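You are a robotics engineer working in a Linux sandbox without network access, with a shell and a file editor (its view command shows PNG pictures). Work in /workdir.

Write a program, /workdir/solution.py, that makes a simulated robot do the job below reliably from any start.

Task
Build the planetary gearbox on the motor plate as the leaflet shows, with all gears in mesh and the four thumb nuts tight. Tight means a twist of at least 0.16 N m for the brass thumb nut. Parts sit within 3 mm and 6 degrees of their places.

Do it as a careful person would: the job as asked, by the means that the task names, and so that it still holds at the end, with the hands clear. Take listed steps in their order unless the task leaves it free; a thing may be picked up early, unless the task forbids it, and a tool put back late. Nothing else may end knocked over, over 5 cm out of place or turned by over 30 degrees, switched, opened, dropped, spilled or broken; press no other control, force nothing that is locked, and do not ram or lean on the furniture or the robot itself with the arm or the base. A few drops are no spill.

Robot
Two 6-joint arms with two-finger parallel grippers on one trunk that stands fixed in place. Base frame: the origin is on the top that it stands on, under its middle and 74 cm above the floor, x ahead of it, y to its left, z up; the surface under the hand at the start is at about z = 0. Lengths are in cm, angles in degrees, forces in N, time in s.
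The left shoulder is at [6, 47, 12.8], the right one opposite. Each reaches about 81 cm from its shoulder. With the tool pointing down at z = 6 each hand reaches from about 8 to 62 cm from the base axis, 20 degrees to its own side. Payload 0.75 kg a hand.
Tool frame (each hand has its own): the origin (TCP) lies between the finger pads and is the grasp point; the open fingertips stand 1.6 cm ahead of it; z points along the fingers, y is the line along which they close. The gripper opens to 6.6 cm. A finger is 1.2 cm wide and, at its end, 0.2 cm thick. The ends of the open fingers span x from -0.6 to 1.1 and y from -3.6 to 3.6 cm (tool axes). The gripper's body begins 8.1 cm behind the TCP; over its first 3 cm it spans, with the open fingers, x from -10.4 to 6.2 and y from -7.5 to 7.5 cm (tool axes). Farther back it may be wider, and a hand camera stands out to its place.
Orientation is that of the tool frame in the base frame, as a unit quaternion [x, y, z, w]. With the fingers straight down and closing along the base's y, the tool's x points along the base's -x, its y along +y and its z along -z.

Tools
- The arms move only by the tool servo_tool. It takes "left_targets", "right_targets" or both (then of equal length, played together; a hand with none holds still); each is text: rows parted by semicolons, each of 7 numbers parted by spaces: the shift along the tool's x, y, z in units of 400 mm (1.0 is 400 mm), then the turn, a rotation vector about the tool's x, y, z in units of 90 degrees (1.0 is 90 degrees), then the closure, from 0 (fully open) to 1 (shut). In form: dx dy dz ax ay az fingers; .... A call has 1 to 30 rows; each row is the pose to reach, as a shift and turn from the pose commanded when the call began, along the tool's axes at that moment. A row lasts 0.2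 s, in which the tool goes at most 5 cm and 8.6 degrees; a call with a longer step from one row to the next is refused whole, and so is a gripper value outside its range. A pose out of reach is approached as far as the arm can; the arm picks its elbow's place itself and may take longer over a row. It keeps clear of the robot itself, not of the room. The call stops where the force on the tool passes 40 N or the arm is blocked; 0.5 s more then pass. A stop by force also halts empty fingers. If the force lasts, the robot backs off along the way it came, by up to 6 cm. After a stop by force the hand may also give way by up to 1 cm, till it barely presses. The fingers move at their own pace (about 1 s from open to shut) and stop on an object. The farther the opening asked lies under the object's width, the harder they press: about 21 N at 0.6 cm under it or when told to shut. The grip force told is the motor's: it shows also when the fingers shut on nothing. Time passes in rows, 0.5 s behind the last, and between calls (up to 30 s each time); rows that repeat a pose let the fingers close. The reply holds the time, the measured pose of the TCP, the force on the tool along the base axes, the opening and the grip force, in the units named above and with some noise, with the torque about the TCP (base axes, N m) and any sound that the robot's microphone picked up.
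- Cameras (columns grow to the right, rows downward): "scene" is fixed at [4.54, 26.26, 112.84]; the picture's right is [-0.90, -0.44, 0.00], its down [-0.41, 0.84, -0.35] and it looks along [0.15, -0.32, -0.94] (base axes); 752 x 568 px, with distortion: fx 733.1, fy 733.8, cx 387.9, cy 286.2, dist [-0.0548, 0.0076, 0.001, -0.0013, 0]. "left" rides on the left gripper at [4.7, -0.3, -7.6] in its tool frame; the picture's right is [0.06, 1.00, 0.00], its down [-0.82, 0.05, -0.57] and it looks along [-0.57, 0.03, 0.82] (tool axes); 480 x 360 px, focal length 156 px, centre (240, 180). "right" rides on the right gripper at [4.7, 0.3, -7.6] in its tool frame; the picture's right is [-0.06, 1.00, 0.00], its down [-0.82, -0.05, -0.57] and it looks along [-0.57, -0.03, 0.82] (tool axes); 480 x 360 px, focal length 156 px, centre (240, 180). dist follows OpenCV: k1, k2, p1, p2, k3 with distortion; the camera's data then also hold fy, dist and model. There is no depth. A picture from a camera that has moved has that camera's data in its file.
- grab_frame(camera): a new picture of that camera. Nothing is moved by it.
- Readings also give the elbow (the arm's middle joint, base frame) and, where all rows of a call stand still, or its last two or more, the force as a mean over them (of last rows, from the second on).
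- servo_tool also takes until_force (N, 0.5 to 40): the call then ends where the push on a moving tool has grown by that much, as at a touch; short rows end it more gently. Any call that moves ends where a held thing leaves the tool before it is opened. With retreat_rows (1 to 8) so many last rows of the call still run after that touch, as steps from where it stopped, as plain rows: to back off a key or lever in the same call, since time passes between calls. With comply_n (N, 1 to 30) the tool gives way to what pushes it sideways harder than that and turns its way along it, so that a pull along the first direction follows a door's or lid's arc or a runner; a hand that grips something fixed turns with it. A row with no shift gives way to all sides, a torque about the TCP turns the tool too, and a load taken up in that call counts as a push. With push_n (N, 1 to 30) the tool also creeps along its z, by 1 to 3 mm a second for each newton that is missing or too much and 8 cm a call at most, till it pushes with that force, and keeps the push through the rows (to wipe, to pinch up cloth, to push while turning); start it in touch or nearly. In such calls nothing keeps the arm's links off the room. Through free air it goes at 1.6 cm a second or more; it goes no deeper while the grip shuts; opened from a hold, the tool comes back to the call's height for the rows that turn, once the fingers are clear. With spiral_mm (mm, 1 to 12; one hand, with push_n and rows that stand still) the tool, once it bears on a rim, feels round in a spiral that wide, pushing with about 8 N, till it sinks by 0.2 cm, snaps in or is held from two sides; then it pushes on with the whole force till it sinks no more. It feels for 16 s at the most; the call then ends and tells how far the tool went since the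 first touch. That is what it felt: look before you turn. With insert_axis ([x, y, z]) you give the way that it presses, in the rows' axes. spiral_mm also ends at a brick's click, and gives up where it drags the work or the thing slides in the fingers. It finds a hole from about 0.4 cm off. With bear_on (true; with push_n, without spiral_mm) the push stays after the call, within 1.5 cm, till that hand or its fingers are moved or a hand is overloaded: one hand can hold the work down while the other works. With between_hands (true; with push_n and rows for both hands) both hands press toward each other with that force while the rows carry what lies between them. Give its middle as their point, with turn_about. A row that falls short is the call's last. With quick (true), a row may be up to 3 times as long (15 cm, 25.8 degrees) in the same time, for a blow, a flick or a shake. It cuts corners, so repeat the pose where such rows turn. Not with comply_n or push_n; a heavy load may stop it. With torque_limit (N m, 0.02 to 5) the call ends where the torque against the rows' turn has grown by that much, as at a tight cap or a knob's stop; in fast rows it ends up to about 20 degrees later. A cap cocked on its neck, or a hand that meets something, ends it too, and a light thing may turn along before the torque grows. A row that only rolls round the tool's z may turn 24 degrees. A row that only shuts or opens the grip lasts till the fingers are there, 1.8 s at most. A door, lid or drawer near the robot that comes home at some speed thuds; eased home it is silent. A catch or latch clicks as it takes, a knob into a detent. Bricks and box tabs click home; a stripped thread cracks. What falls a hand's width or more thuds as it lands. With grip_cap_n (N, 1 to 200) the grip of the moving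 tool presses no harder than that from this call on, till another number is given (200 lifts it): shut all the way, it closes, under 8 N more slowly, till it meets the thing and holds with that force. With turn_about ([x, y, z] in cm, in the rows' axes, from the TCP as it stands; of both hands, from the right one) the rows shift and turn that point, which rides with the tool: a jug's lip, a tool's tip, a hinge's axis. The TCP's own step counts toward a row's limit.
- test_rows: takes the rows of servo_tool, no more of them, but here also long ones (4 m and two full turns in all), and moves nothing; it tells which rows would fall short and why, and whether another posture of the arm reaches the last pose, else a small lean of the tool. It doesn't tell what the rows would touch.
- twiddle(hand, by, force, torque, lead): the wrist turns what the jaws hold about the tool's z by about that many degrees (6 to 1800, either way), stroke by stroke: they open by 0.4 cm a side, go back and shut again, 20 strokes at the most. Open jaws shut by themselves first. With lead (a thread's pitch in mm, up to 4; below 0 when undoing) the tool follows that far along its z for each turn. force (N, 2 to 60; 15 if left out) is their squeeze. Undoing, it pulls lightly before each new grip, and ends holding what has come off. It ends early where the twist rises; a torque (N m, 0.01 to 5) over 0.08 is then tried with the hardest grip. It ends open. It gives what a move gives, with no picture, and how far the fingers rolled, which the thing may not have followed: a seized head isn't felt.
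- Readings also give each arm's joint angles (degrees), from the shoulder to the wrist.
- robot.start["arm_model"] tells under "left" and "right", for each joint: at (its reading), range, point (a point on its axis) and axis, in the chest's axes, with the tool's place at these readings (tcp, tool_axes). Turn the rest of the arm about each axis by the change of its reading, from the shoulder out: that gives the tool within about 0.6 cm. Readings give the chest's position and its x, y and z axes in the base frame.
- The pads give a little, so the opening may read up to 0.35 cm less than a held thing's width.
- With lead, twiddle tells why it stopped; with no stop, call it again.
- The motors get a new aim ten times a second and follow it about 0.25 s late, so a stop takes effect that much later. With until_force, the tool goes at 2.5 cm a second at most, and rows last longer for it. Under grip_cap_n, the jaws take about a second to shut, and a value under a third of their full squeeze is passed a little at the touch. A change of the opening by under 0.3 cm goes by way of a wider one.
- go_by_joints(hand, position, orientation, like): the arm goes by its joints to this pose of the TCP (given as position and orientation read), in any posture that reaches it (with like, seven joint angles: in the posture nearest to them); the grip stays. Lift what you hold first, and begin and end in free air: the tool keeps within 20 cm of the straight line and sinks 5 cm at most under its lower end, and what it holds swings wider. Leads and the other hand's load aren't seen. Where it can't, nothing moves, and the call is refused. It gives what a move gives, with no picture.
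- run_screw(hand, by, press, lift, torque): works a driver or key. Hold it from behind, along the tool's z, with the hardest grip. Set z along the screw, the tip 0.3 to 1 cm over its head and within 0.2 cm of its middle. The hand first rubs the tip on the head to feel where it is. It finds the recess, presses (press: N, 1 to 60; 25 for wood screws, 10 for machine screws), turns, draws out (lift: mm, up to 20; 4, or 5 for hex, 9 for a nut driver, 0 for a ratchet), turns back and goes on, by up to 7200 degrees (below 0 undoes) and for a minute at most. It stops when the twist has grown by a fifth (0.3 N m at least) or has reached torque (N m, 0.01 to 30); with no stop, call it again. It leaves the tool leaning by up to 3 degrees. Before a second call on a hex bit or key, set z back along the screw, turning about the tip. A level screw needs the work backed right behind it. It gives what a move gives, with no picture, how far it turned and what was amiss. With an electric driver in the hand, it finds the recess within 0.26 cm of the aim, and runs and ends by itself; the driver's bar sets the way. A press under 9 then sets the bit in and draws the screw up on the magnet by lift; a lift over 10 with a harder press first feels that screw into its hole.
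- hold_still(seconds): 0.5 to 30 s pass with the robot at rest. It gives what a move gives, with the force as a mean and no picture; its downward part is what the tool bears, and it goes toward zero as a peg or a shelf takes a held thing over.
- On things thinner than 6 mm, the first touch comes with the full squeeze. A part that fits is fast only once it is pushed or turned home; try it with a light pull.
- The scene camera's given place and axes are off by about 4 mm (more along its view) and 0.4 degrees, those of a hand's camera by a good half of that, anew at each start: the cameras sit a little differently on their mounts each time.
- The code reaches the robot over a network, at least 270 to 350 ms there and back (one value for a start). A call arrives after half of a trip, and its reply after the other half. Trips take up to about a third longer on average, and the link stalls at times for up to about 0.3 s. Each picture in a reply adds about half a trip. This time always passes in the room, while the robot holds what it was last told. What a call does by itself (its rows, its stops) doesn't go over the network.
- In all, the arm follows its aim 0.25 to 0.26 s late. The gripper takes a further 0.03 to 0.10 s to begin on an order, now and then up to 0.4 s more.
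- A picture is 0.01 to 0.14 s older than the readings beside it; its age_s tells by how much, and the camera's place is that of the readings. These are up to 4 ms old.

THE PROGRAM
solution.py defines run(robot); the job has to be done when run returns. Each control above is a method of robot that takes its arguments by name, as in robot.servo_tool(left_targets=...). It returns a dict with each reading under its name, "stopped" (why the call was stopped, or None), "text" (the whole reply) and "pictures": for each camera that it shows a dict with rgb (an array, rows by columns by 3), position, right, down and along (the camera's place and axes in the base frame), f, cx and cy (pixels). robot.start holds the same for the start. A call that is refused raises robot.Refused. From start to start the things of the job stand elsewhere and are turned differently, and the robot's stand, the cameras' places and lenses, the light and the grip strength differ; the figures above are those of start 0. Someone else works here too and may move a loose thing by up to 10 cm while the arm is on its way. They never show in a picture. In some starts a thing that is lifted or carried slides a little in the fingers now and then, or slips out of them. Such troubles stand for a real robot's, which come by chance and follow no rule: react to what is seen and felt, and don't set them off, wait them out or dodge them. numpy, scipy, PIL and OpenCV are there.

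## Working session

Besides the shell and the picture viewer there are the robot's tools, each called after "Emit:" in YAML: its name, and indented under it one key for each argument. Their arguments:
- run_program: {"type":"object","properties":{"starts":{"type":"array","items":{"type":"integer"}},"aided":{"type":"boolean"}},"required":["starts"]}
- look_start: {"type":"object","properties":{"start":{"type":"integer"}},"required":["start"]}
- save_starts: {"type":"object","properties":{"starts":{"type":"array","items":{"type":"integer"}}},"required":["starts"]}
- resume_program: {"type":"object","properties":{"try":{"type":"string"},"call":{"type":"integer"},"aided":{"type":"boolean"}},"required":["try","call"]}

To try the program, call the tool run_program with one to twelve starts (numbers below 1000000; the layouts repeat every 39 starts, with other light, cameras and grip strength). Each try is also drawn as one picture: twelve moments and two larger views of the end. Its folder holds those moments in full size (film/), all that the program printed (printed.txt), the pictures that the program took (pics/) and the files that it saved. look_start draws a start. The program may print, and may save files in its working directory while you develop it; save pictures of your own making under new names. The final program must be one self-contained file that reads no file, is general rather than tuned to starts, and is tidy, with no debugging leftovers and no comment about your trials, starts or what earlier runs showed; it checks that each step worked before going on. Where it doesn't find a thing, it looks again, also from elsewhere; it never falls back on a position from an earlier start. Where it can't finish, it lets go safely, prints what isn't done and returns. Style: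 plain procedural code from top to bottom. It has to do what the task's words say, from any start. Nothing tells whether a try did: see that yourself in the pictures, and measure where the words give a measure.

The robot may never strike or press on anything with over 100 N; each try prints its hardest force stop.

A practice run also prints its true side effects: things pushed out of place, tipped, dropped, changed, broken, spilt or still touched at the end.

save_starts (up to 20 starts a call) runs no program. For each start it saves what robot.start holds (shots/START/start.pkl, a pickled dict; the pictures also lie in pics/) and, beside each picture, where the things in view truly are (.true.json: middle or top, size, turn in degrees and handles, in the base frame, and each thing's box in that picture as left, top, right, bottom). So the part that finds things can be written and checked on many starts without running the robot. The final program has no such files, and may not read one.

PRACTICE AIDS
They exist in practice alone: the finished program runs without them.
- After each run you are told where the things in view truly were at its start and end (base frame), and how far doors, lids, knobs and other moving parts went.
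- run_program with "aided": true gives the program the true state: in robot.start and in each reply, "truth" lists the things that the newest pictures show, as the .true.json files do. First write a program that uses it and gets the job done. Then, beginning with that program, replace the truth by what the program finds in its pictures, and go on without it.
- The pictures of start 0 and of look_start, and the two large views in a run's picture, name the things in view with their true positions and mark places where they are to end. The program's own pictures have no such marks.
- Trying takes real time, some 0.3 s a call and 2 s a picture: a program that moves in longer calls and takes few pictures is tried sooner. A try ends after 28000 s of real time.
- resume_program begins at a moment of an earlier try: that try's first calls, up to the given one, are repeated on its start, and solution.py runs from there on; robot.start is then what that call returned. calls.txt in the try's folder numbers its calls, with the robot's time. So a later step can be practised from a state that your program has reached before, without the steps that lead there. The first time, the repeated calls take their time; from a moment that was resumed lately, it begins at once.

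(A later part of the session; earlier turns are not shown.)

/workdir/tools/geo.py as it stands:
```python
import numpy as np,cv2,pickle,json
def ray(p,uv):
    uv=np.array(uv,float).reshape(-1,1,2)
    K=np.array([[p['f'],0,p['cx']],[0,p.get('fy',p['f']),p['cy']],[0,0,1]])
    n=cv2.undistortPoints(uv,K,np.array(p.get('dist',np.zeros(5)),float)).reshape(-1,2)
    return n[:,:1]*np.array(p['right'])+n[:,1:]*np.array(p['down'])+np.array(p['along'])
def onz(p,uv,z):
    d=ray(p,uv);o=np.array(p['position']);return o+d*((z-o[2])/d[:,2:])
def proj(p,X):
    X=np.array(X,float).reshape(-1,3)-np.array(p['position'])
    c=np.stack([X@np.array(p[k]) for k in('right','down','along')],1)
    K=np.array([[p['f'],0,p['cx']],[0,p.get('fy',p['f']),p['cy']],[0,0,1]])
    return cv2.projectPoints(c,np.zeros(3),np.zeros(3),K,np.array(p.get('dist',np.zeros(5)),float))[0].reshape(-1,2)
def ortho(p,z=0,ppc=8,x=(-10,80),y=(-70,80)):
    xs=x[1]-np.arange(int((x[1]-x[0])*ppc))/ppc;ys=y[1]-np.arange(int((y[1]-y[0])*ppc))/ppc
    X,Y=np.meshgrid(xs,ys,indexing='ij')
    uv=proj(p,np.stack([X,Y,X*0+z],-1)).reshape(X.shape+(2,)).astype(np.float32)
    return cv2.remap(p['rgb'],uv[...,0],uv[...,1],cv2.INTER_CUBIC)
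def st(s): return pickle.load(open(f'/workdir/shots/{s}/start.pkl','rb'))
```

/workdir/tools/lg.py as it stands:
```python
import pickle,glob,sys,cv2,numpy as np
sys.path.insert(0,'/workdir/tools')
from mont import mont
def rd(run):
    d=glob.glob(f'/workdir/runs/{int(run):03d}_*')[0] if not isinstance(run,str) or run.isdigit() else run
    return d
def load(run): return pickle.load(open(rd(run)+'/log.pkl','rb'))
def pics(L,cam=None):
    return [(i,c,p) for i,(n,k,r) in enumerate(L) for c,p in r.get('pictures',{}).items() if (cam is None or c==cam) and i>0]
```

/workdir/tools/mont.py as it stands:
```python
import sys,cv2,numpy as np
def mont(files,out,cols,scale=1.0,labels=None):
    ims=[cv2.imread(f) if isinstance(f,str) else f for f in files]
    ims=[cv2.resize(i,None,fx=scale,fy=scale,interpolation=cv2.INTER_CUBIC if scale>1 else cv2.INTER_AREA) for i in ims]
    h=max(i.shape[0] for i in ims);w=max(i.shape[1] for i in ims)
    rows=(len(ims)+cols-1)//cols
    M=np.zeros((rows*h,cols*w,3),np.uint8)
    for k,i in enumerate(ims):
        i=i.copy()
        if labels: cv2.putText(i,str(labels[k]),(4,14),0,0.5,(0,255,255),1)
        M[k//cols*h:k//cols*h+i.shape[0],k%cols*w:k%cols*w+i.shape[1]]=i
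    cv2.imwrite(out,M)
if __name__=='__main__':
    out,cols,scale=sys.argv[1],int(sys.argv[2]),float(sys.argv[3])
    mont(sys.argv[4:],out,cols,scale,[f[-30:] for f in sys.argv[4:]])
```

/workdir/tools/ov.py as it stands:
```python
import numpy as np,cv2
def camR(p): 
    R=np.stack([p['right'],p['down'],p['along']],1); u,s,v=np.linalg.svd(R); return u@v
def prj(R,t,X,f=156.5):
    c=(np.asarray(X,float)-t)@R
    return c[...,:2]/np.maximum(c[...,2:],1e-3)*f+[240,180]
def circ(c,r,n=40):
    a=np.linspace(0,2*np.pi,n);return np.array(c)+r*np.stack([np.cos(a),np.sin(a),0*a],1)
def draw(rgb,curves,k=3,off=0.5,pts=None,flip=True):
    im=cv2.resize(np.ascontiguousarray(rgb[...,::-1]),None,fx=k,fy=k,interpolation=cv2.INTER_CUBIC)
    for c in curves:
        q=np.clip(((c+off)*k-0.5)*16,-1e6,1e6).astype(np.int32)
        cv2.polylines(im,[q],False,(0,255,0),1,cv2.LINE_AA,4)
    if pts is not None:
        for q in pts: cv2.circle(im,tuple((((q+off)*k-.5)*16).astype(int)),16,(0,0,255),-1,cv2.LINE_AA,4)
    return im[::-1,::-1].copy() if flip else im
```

View /workdir/view/a.png

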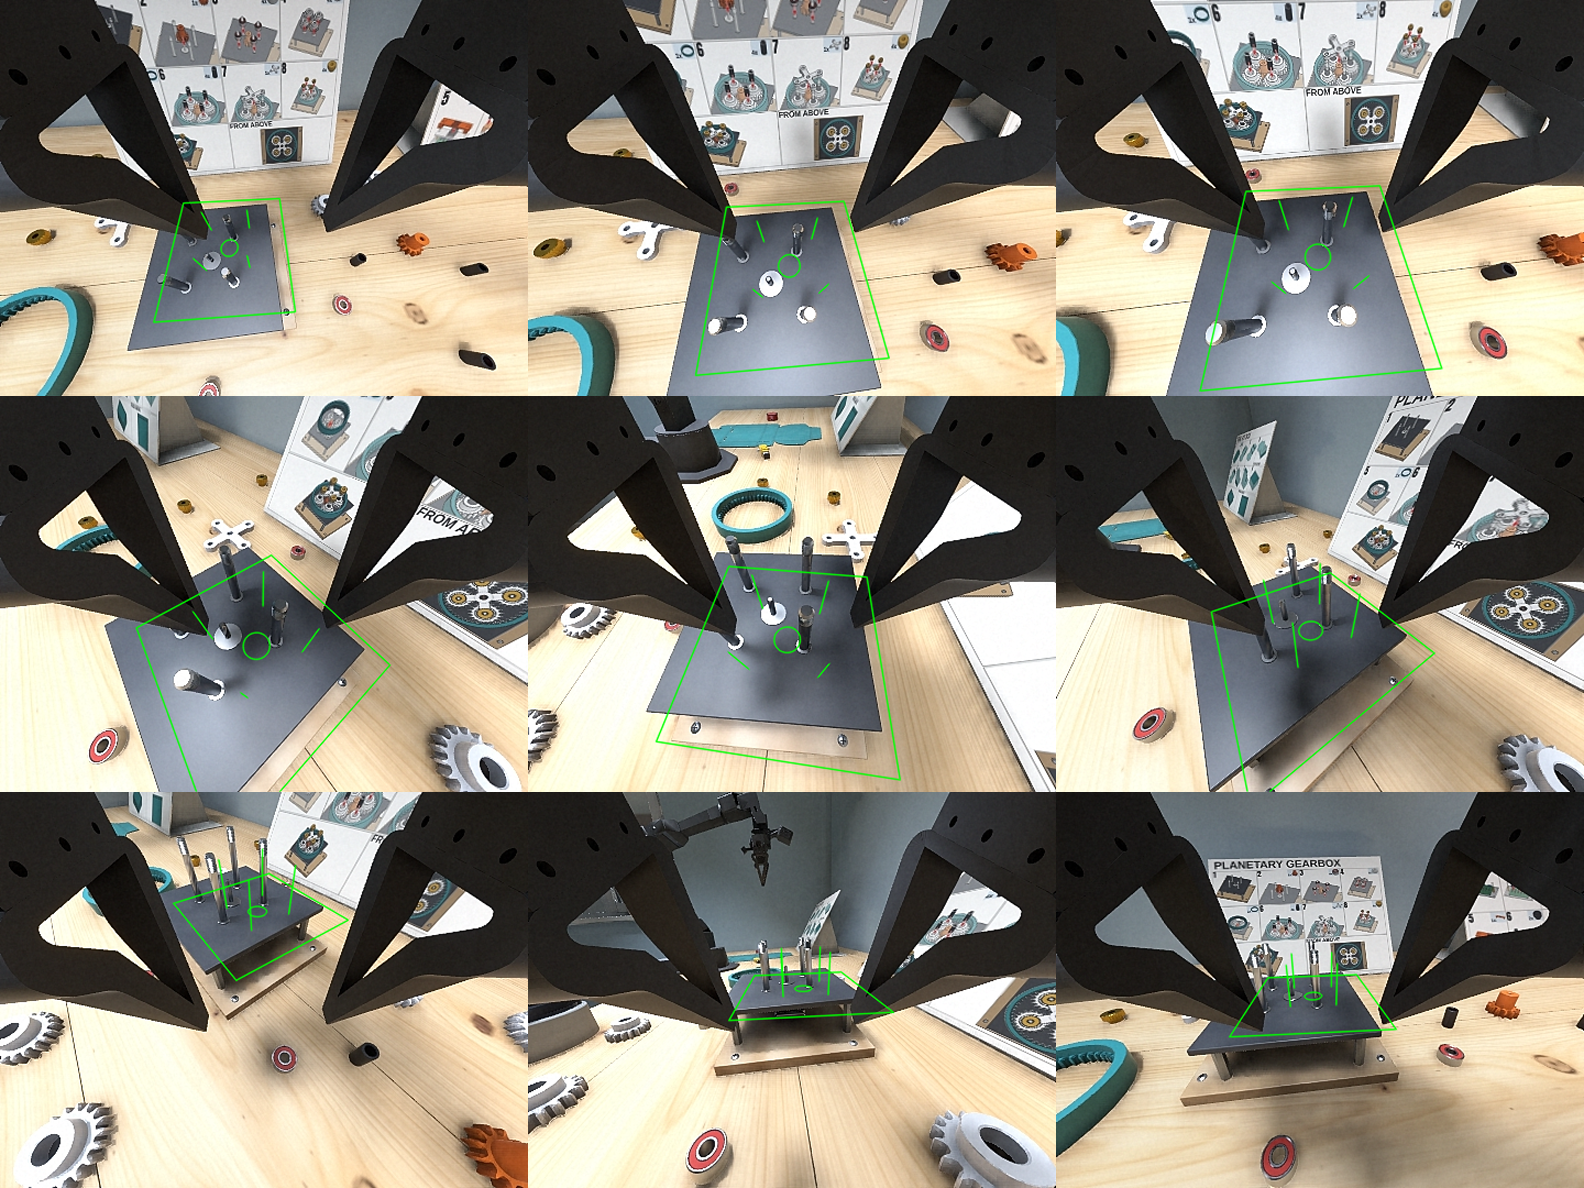

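```bash
cd /workdir; python3 - <<'E'
import sys;sys.path.insert(0,'tools')
from geo import *;from mont import mont
out=[]
for h in('left','right'):
    A=np.array([st(s)['pictures'][h]['rgb'] for s in range(40)]).astype(float)
    g=A.max(-1)
    out.append(cv2.cvtColor(((g<60).mean(0)*255).astype(np.uint8)[::-1,::-1],cv2.COLOR_GRAY2BGR))
mont(out,'view/a.png',2,2)
mont([st(s)['pictures'][h]['rgb'][::-1,::-1,::-1] for s in range(0,12) for h in('left','right')],'view/b.png',4,.9)
E
```

```text
(no output)
```

View /workdir/view/a.png

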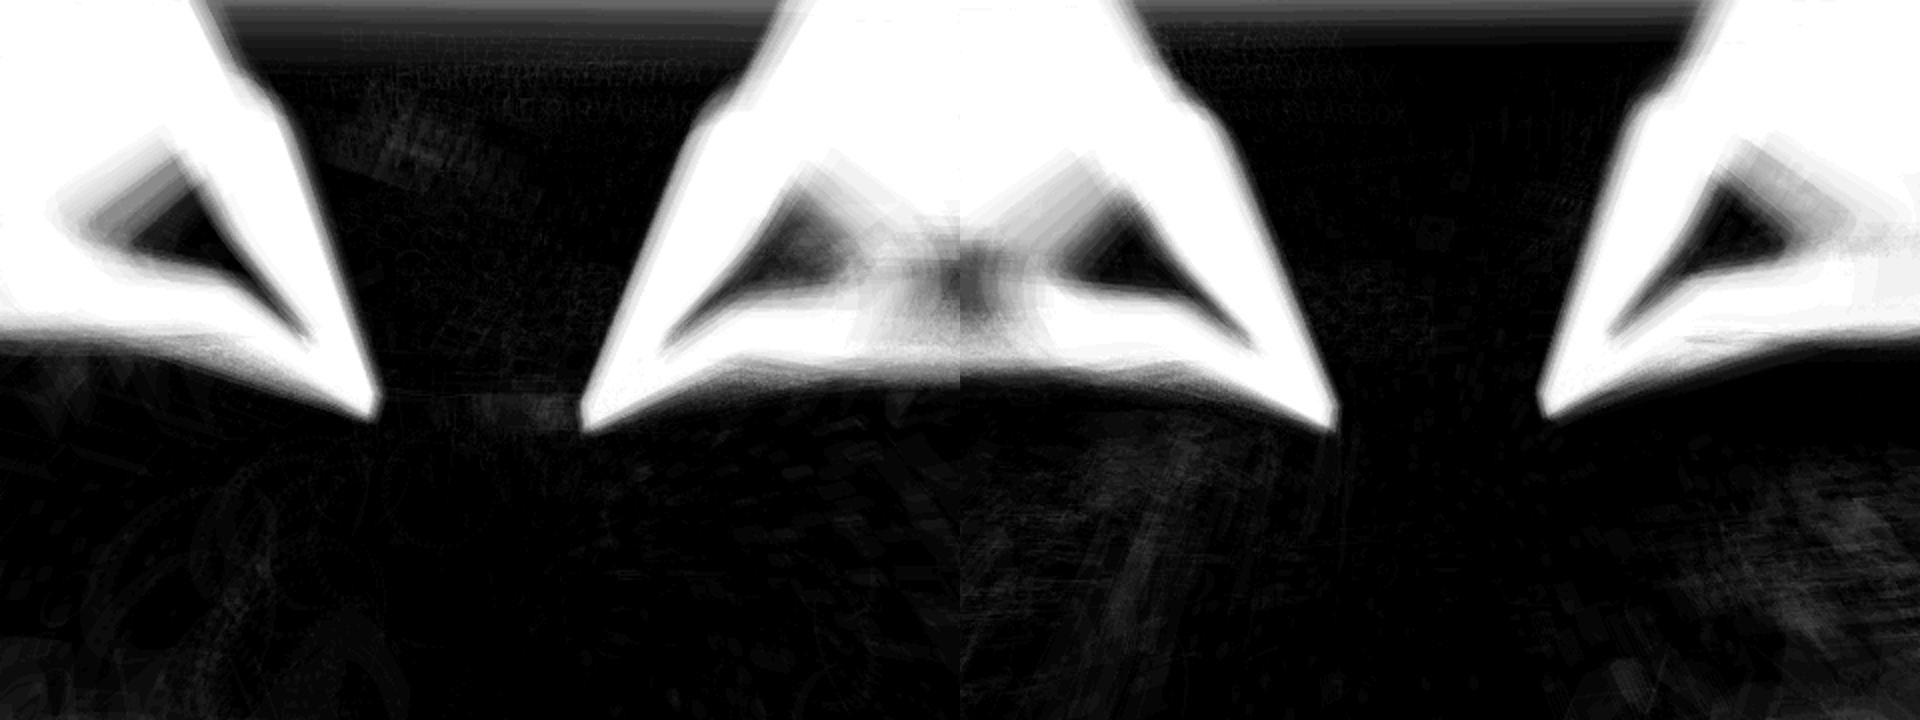

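View /workdir/view/b.png

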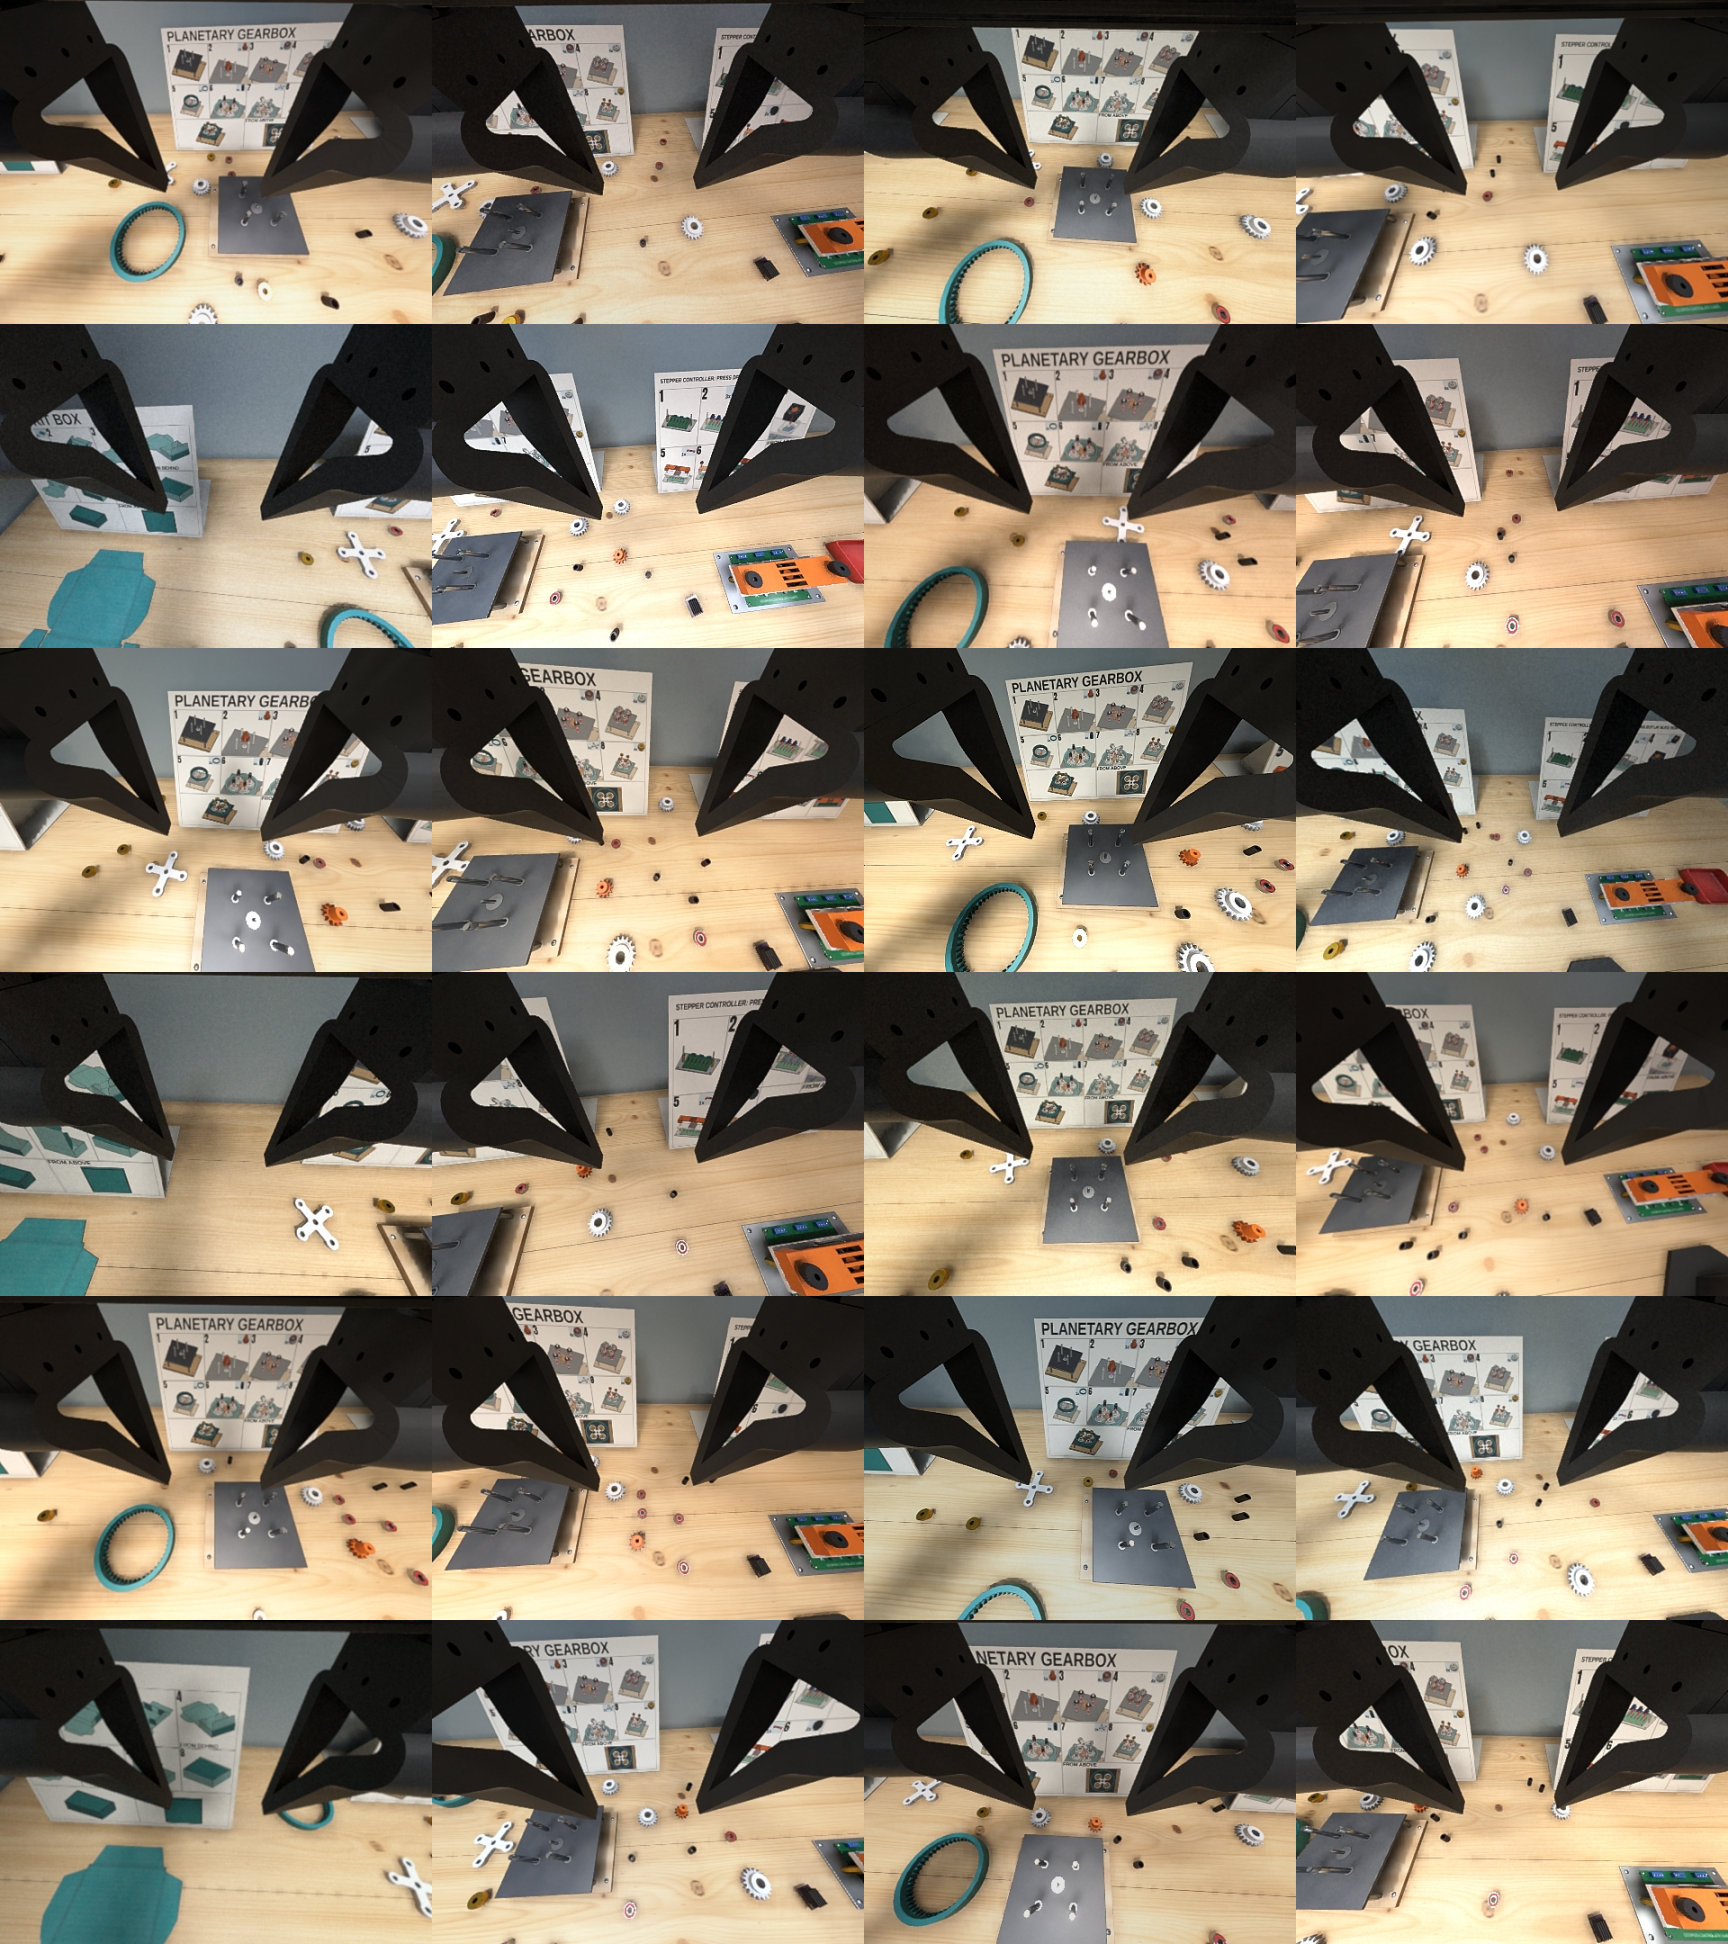

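```bash
cd /workdir; cat > tools/fit0.py <<'E'
import numpy as np,cv2
from scipy.spatial.transform import Rotation as Rot
from scipy.ndimage import map_coordinates
from ov import *
def fmask(rgb):
    m=np.zeros((360,480),np.uint8)
    a=np.array([[0,0],[122,0],[155,55],[196,195],[194,222],[110,200],[0,195]])
    b=np.array([[480,0],[372,0],[335,55],[286,195],[288,222],[370,200],[480,195]])
    cv2.fillPoly(m,[a,b],1); m[:25]=1
    return m[::-1,::-1].astype(bool)
def outline(t,S=7.5,th=0.4,n=50):
    X=[];N=[]
    s=np.linspace(-S+.2,S-.2,n)
    for d in np.array([[1,0,0],[0,1,0],[-1,0,0],[0,-1,0.]]):
        e=np.cross([0,0,1],d)
        z=-th if t@d>S else 0
        X.append(d*S+s[:,None]*e+[0,0,z]);N.append(np.tile(d,(n,1)))
    X=np.concatenate(X);N=np.concatenate(N)
    return X,np.cross([0,0,1],N),N
def search(g,uv,nn,rng,pol,mask):
    s=np.arange(-rng-1,rng+1.01,.5)
    q=uv[:,None]+s[None,:,None]*nn[:,None]
    v=map_coordinates(g,[q[...,1],q[...,0]],order=1,mode='nearest')
    bad=map_coordinates(mask.astype(np.float32),[q[...,1],q[...,0]],order=1,cval=1)>0
    d=(v[:,2:]-v[:,:-2]); d=d*pol if pol else abs(d)
    d[bad[:,2:]|bad[:,:-2]]=0
    s=s[1:-1]
    k=np.argmax((d*np.exp(-.3*(s/rng)**2))[:,1:-1],1)+1;i=np.arange(len(k))
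    a,b,c=d[i,k-1],d[i,k],d[i,k+1]
    off=s[k]+.5*np.clip(.5*(a-c)/np.minimum(a-2*b+c,-1e-6),-1,1)
    return off,b*(a>0)*(c>0)*~bad[:,len(s)//2+1]
def fit(rgb,R,t,mask,S=7.5,th=.4,rngs=(30,30,20,12,6,3,2,2),f=156.5):
    g=cv2.GaussianBlur(rgb[...,0].astype(np.float32),(0,0),.6)
    R0,t0=R,t
    for rng in rngs:
        X,T,N=outline(t,S,th)
        uv=prj(R,t,X,f);tt=prj(R,t,X+.01*T,f)-uv;nn=np.stack([tt[:,1],-tt[:,0]],1);nn/=np.linalg.norm(nn,axis=1)[:,None]
        nn*=np.sign(((prj(R,t,X+.01*N,f)-uv)*nn).sum(1))[:,None]
        off,st=search(g,uv,nn,rng,1,mask)
        ok=st>10
        q=uv+off[:,None]*nn
        for it in range(4):
            def res(x):
                return ((prj(Rot.from_rotvec(x[:3]).as_matrix()@R,t+x[3:],X,f)-q)*nn).sum(1)
            r=res(np.zeros(6));J=np.stack([(res(np.eye(6)[k]*1e-5)-r)/1e-5 for k in range(6)],1)
            sg=max(rng/6,.25)
            w=ok/(1+(r/sg)**2)/sg**2/4
            H=J.T@(w[:,None]*J);P=np.diag(1/np.r_[[.08]*3,[1.5]*3]**2)
            x=-np.linalg.solve(H+P,J.T@(w*r)+P@np.r_[Rot.from_matrix(R@R0.T).as_rotvec(),t-t0])
            R=Rot.from_rotvec(x[:3]).as_matrix()@R;t=t+x[3:]
    good=ok&(abs(r)<.7)
    return R,t,dict(n=good.sum(),nok=ok.sum(),rms=np.sqrt((r[good]**2).mean()),sd=np.sqrt(np.diag(np.linalg.inv(H+P))),q=q[good],H=H,X=X[good],nn=nn[good])
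def plate_curves(S=7.5,P=2.65,hp=5.2):
    cs=[np.array([[1,1,0],[1,-1,0],[-1,-1,0],[-1,1,0],[1,1,0]])*S,circ([0,0,0.1],1.1),circ([0,0,2.0],.25)]
    for a in(-1,1):
        for b in(-1,1): cs+=[circ([a*P,b*P,0.1],.6),circ([a*P,b*P,hp],.4)]
    return cs
E
python3 - <<'E'
import sys;sys.path.insert(0,'tools')
from lg import *;from fit0 import *
np.set_printoptions(precision=2,suppress=True,linewidth=150)
L=load(6)
out=[]
C=np.array([35.0,-0.8,5.0])
for i in (7,9,11,13,15,17,19,21,23,27,31):
    p=L[i][2]['pictures']['right'];R0=camR(p);t0=p['position']-C
    R,t,info=fit(p['rgb'],R0,t0,fmask(0))
    print(i,np.degrees(Rot.from_matrix(R@R0.T).as_rotvec()),t-t0,info['n'],info['nok'],round(info['rms'],2),np.degrees(info['sd'][:3]),info['sd'][3:])
    out.append(draw(p['rgb'],[prj(R,t,c) for c in plate_curves()],3,pts=info['q'])[250:,350:1150])
mont([out[k] for k in (1,2,4,5)],'view/a.png',2,1)
E
```

```text
7 [ 0.18  0.65 -2.48] [ 1.51 -0.51 -0.79] 165 165 0.19 [0.45 0.4  0.1 ] [0.16 0.18 0.1 ]
9 [ 0.17  0.61 -2.44] [ 1.52 -0.57 -0.81] 133 133 0.17 [0.35 0.27 0.11] [0.1  0.13 0.02]
11 [ 0.44  0.62 -2.55] [ 1.57 -0.63 -0.85] 102 102 0.17 [0.52 0.25 0.13] [0.09 0.17 0.03]
13 [ 0.65  0.67 -2.48] [ 1.57 -0.72 -0.87] 95 95 0.17 [0.71 0.3  0.16] [0.1  0.23 0.05]
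15 [ 0.75  0.8  -2.57] [ 1.17 -0.74 -0.9 ] 134 137 0.13 [0.16 0.28 0.07] [0.09 0.04 0.02]
17 [ 0.68  0.97 -2.63] [ 0.99 -0.96 -0.95] 135 135 0.19 [0.15 0.3  0.07] [0.09 0.04 0.03]
19 [ 0.17  1.21 -2.59] [ 1.09 -1.16 -0.92] 135 138 0.15 [0.45 0.42 0.09] [0.11 0.12 0.11]
21 [ 1.07  0.34 -2.6 ] [ 0.88 -0.64 -0.99] 119 142 0.26 [0.22 0.52 0.12] [0.15 0.04 0.1 ]
23 [-7.59 -0.92 -3.73] [0.78 5.4  0.17] 81 110 0.28 [0.5  0.58 0.19] [0.1  0.04 0.27]
27 [ 0.49  0.65 -3.28] [ 1.   -0.43 -0.91] 90 97 0.18 [0.42 0.56 0.61] [0.56 0.08 0.18]
31 [ 1.59 -0.49 -2.28] [ 0.87 -0.79 -1.06] 110 111 0.2 [0.31 0.13 0.27] [0.03 0.14 0.05]
```

View /workdir/view/a.png

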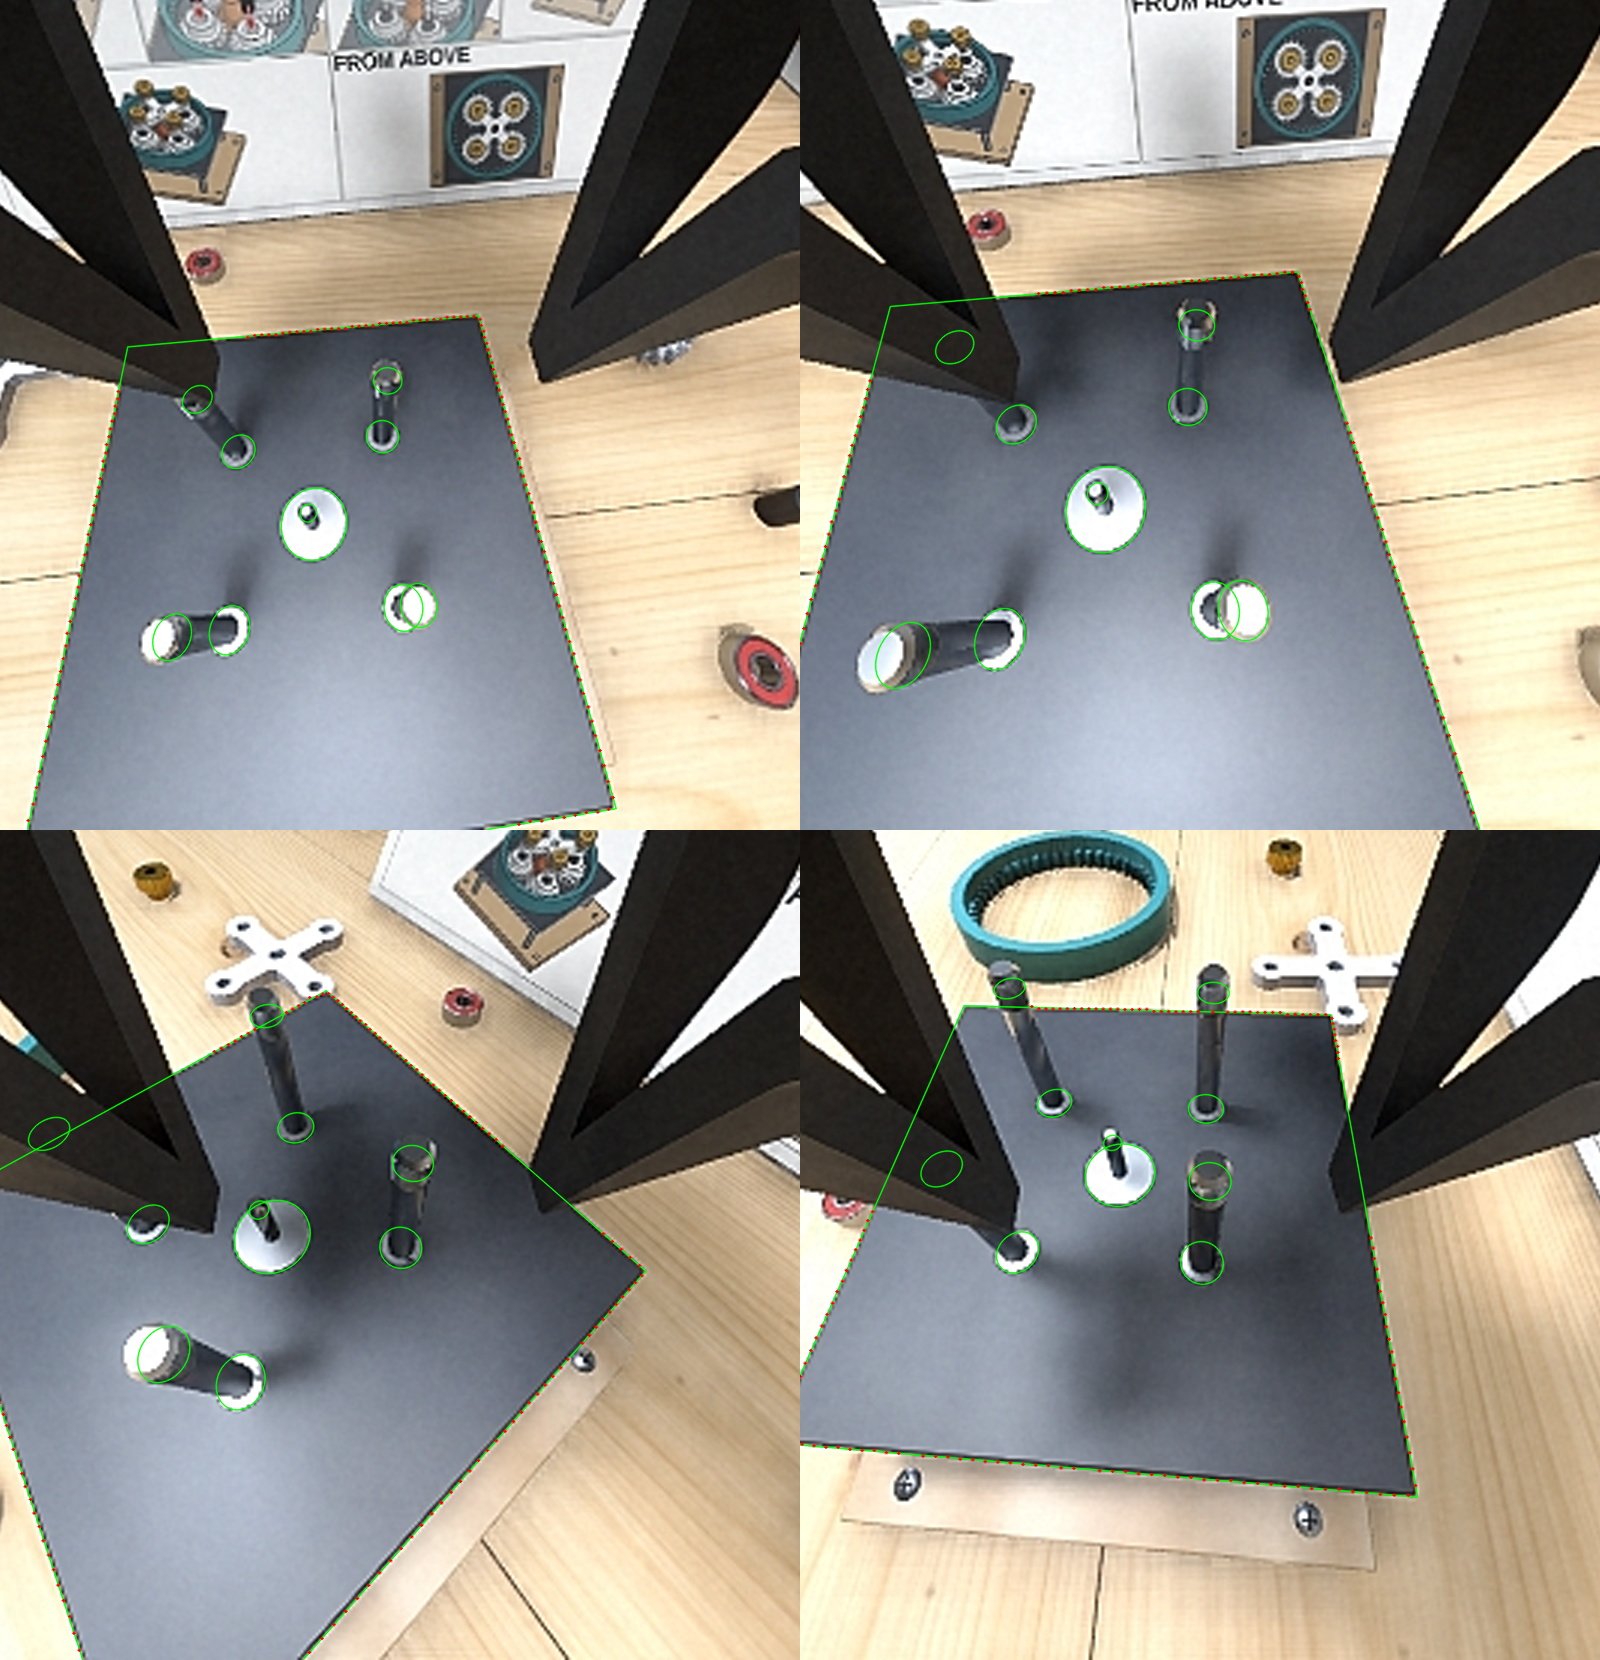

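```bash
cd /workdir; cat > tools/plates.py <<'E'
import sys;sys.path.insert(0,'tools')
from geo import *;from mont import mont
res={};out=[]
for s in range(40):
    p=st(s)['pictures']['scene']
    ppc=4
    o=ortho(p,4.3,ppc,(10,60),(-45,45)).astype(np.float32)+4
    l=np.log(o)
    br=l[...,2]-l[...,0]; lum=l.mean(-1)
    wood=np.median(br); wl=np.median(lum)
    plate=((br>wood+.22)&(lum<wl-.25)&(lum>wl-1.5)&(l[...,1]-l[...,0]<.25)).astype(np.float32)
    woodm=(br<wood+.2).astype(np.float32)
    n=15*ppc
    a=cv2.boxFilter(plate,-1,(n,n));b=cv2.boxFilter(woodm,-1,(n+12,n+12),normalize=False)-cv2.boxFilter(woodm,-1,(n,n),normalize=False)
    sc=a+.5*b/((n+12)**2-n*n)-cv2.boxFilter(woodm,-1,(n,n))
    i,j=np.unravel_index(sc.argmax(),sc.shape)
    c=(60-i/ppc,45-j/ppc);res[s]=c
    print(s,c,round(float(sc.max()),2),'L %.1f R %.1f'%(np.hypot(c[0]-6,c[1]-47),np.hypot(c[0]-6,c[1]+47)))
    im=np.ascontiguousarray((o-4).astype(np.uint8)[...,::-1]);cv2.rectangle(im,(j-n//2,i-n//2),(j+n//2,i+n//2),(0,255,0));out.append(im)
mont(out,'view/a.png',5,1,list(range(40)))
pickle.dump(res,open('plates.pkl','wb'))
E
python3 tools/plates.py
```

```text
0 (np.float64(34.25), np.float64(-4.75)) 1.2 L 59.0 R 50.8
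1 (np.float64(33.5), np.float64(-1.0)) 1.28 L 55.3 R 53.6
2 (np.float64(34.75), np.float64(-1.5)) 1.45 L 56.4 R 53.8
3 (np.float64(27.75), np.float64(5.75)) 1.42 L 46.6 R 57.1
4 (np.float64(29.0), np.float64(4.75)) 1.43 L 48.1 R 56.6
5 (np.float64(34.25), np.float64(1.5)) 1.32 L 53.6 R 56.1
6 (np.float64(29.5), np.float64(3.75)) 1.46 L 49.2 R 55.9
7 (np.float64(33.75), np.float64(14.25)) 1.42 L 42.9 R 67.2
8 (np.float64(33.75), np.float64(4.5)) 1.46 L 50.8 R 58.5
9 (np.float64(35.75), np.float64(-0.75)) 1.44 L 56.3 R 55.0
10 (np.float64(34.25), np.float64(-11.25)) 1.46 L 64.7 R 45.6
11 (np.float64(29.25), np.float64(9.5)) 1.43 L 44.1 R 61.1
12 (np.float64(12.75), np.float64(-43.25)) 1.09 L 90.5 R 7.7
13 (np.float64(33.25), np.float64(0.5)) 1.07 L 53.9 R 54.8
14 (np.float64(34.75), np.float64(0.0)) 1.43 L 55.1 R 55.1
15 (np.float64(33.5), np.float64(29.5)) 1.4 L 32.6 R 81.3
16 (np.float64(33.75), np.float64(-0.75)) 1.47 L 55.2 R 53.9
17 (np.float64(34.5), np.float64(4.25)) 1.41 L 51.4 R 58.6
18 (np.float64(29.5), np.float64(5.5)) 1.39 L 47.7 R 57.5
19 (np.float64(34.5), np.float64(3.75)) 1.12 L 51.8 R 58.2
20 (np.float64(29.25), np.float64(-1.0)) 1.46 L 53.3 R 51.5
21 (np.float64(33.25), np.float64(10.25)) 1.45 L 45.8 R 63.4
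22 (np.float64(34.5), np.float64(20.5)) 1.27 L 38.9 R 73.3
23 (np.float64(33.75), np.float64(19.5)) 1.25 L 39.1 R 72.1
24 (np.float64(32.5), np.float64(0.5)) 1.38 L 53.5 R 54.4
25 (np.float64(34.75), np.float64(-5.25)) 1.31 L 59.6 R 50.7
26 (np.float64(34.25), np.float64(-9.75)) 1.46 L 63.4 R 46.8
27 (np.float64(34.75), np.float64(5.0)) 1.28 L 50.9 R 59.4
28 (np.float64(34.5), np.float64(-4.75)) 1.43 L 59.1 R 51.0
29 (np.float64(35.25), np.float64(-10.75)) 1.46 L 64.7 R 46.6
30 (np.float64(34.25), np.float64(-0.5)) 1.19 L 55.3 R 54.4
31 (np.float64(29.25), np.float64(6.25)) 1.46 L 46.9 R 58.1
32 (np.float64(29.25), np.float64(14.75)) 0.98 L 39.8 R 66.0
33 (np.float64(35.25), np.float64(15.5)) 1.4 L 43.0 R 69.0
34 (np.float64(28.25), np.float64(10.25)) 1.45 L 43.0 R 61.4
35 (np.float64(33.5), np.float64(4.25)) 1.01 L 50.8 R 58.2
36 (np.float64(34.75), np.float64(5.75)) 1.43 L 50.3 R 60.1
37 (np.float64(34.75), np.float64(9.25)) 1.43 L 47.5 R 63.2
38 (np.float64(35.5), np.float64(-0.75)) 1.48 L 56.1 R 54.9
39 (np.float64(33.0), np.float64(-5.5)) 1.44 L 59.0 R 49.5
```

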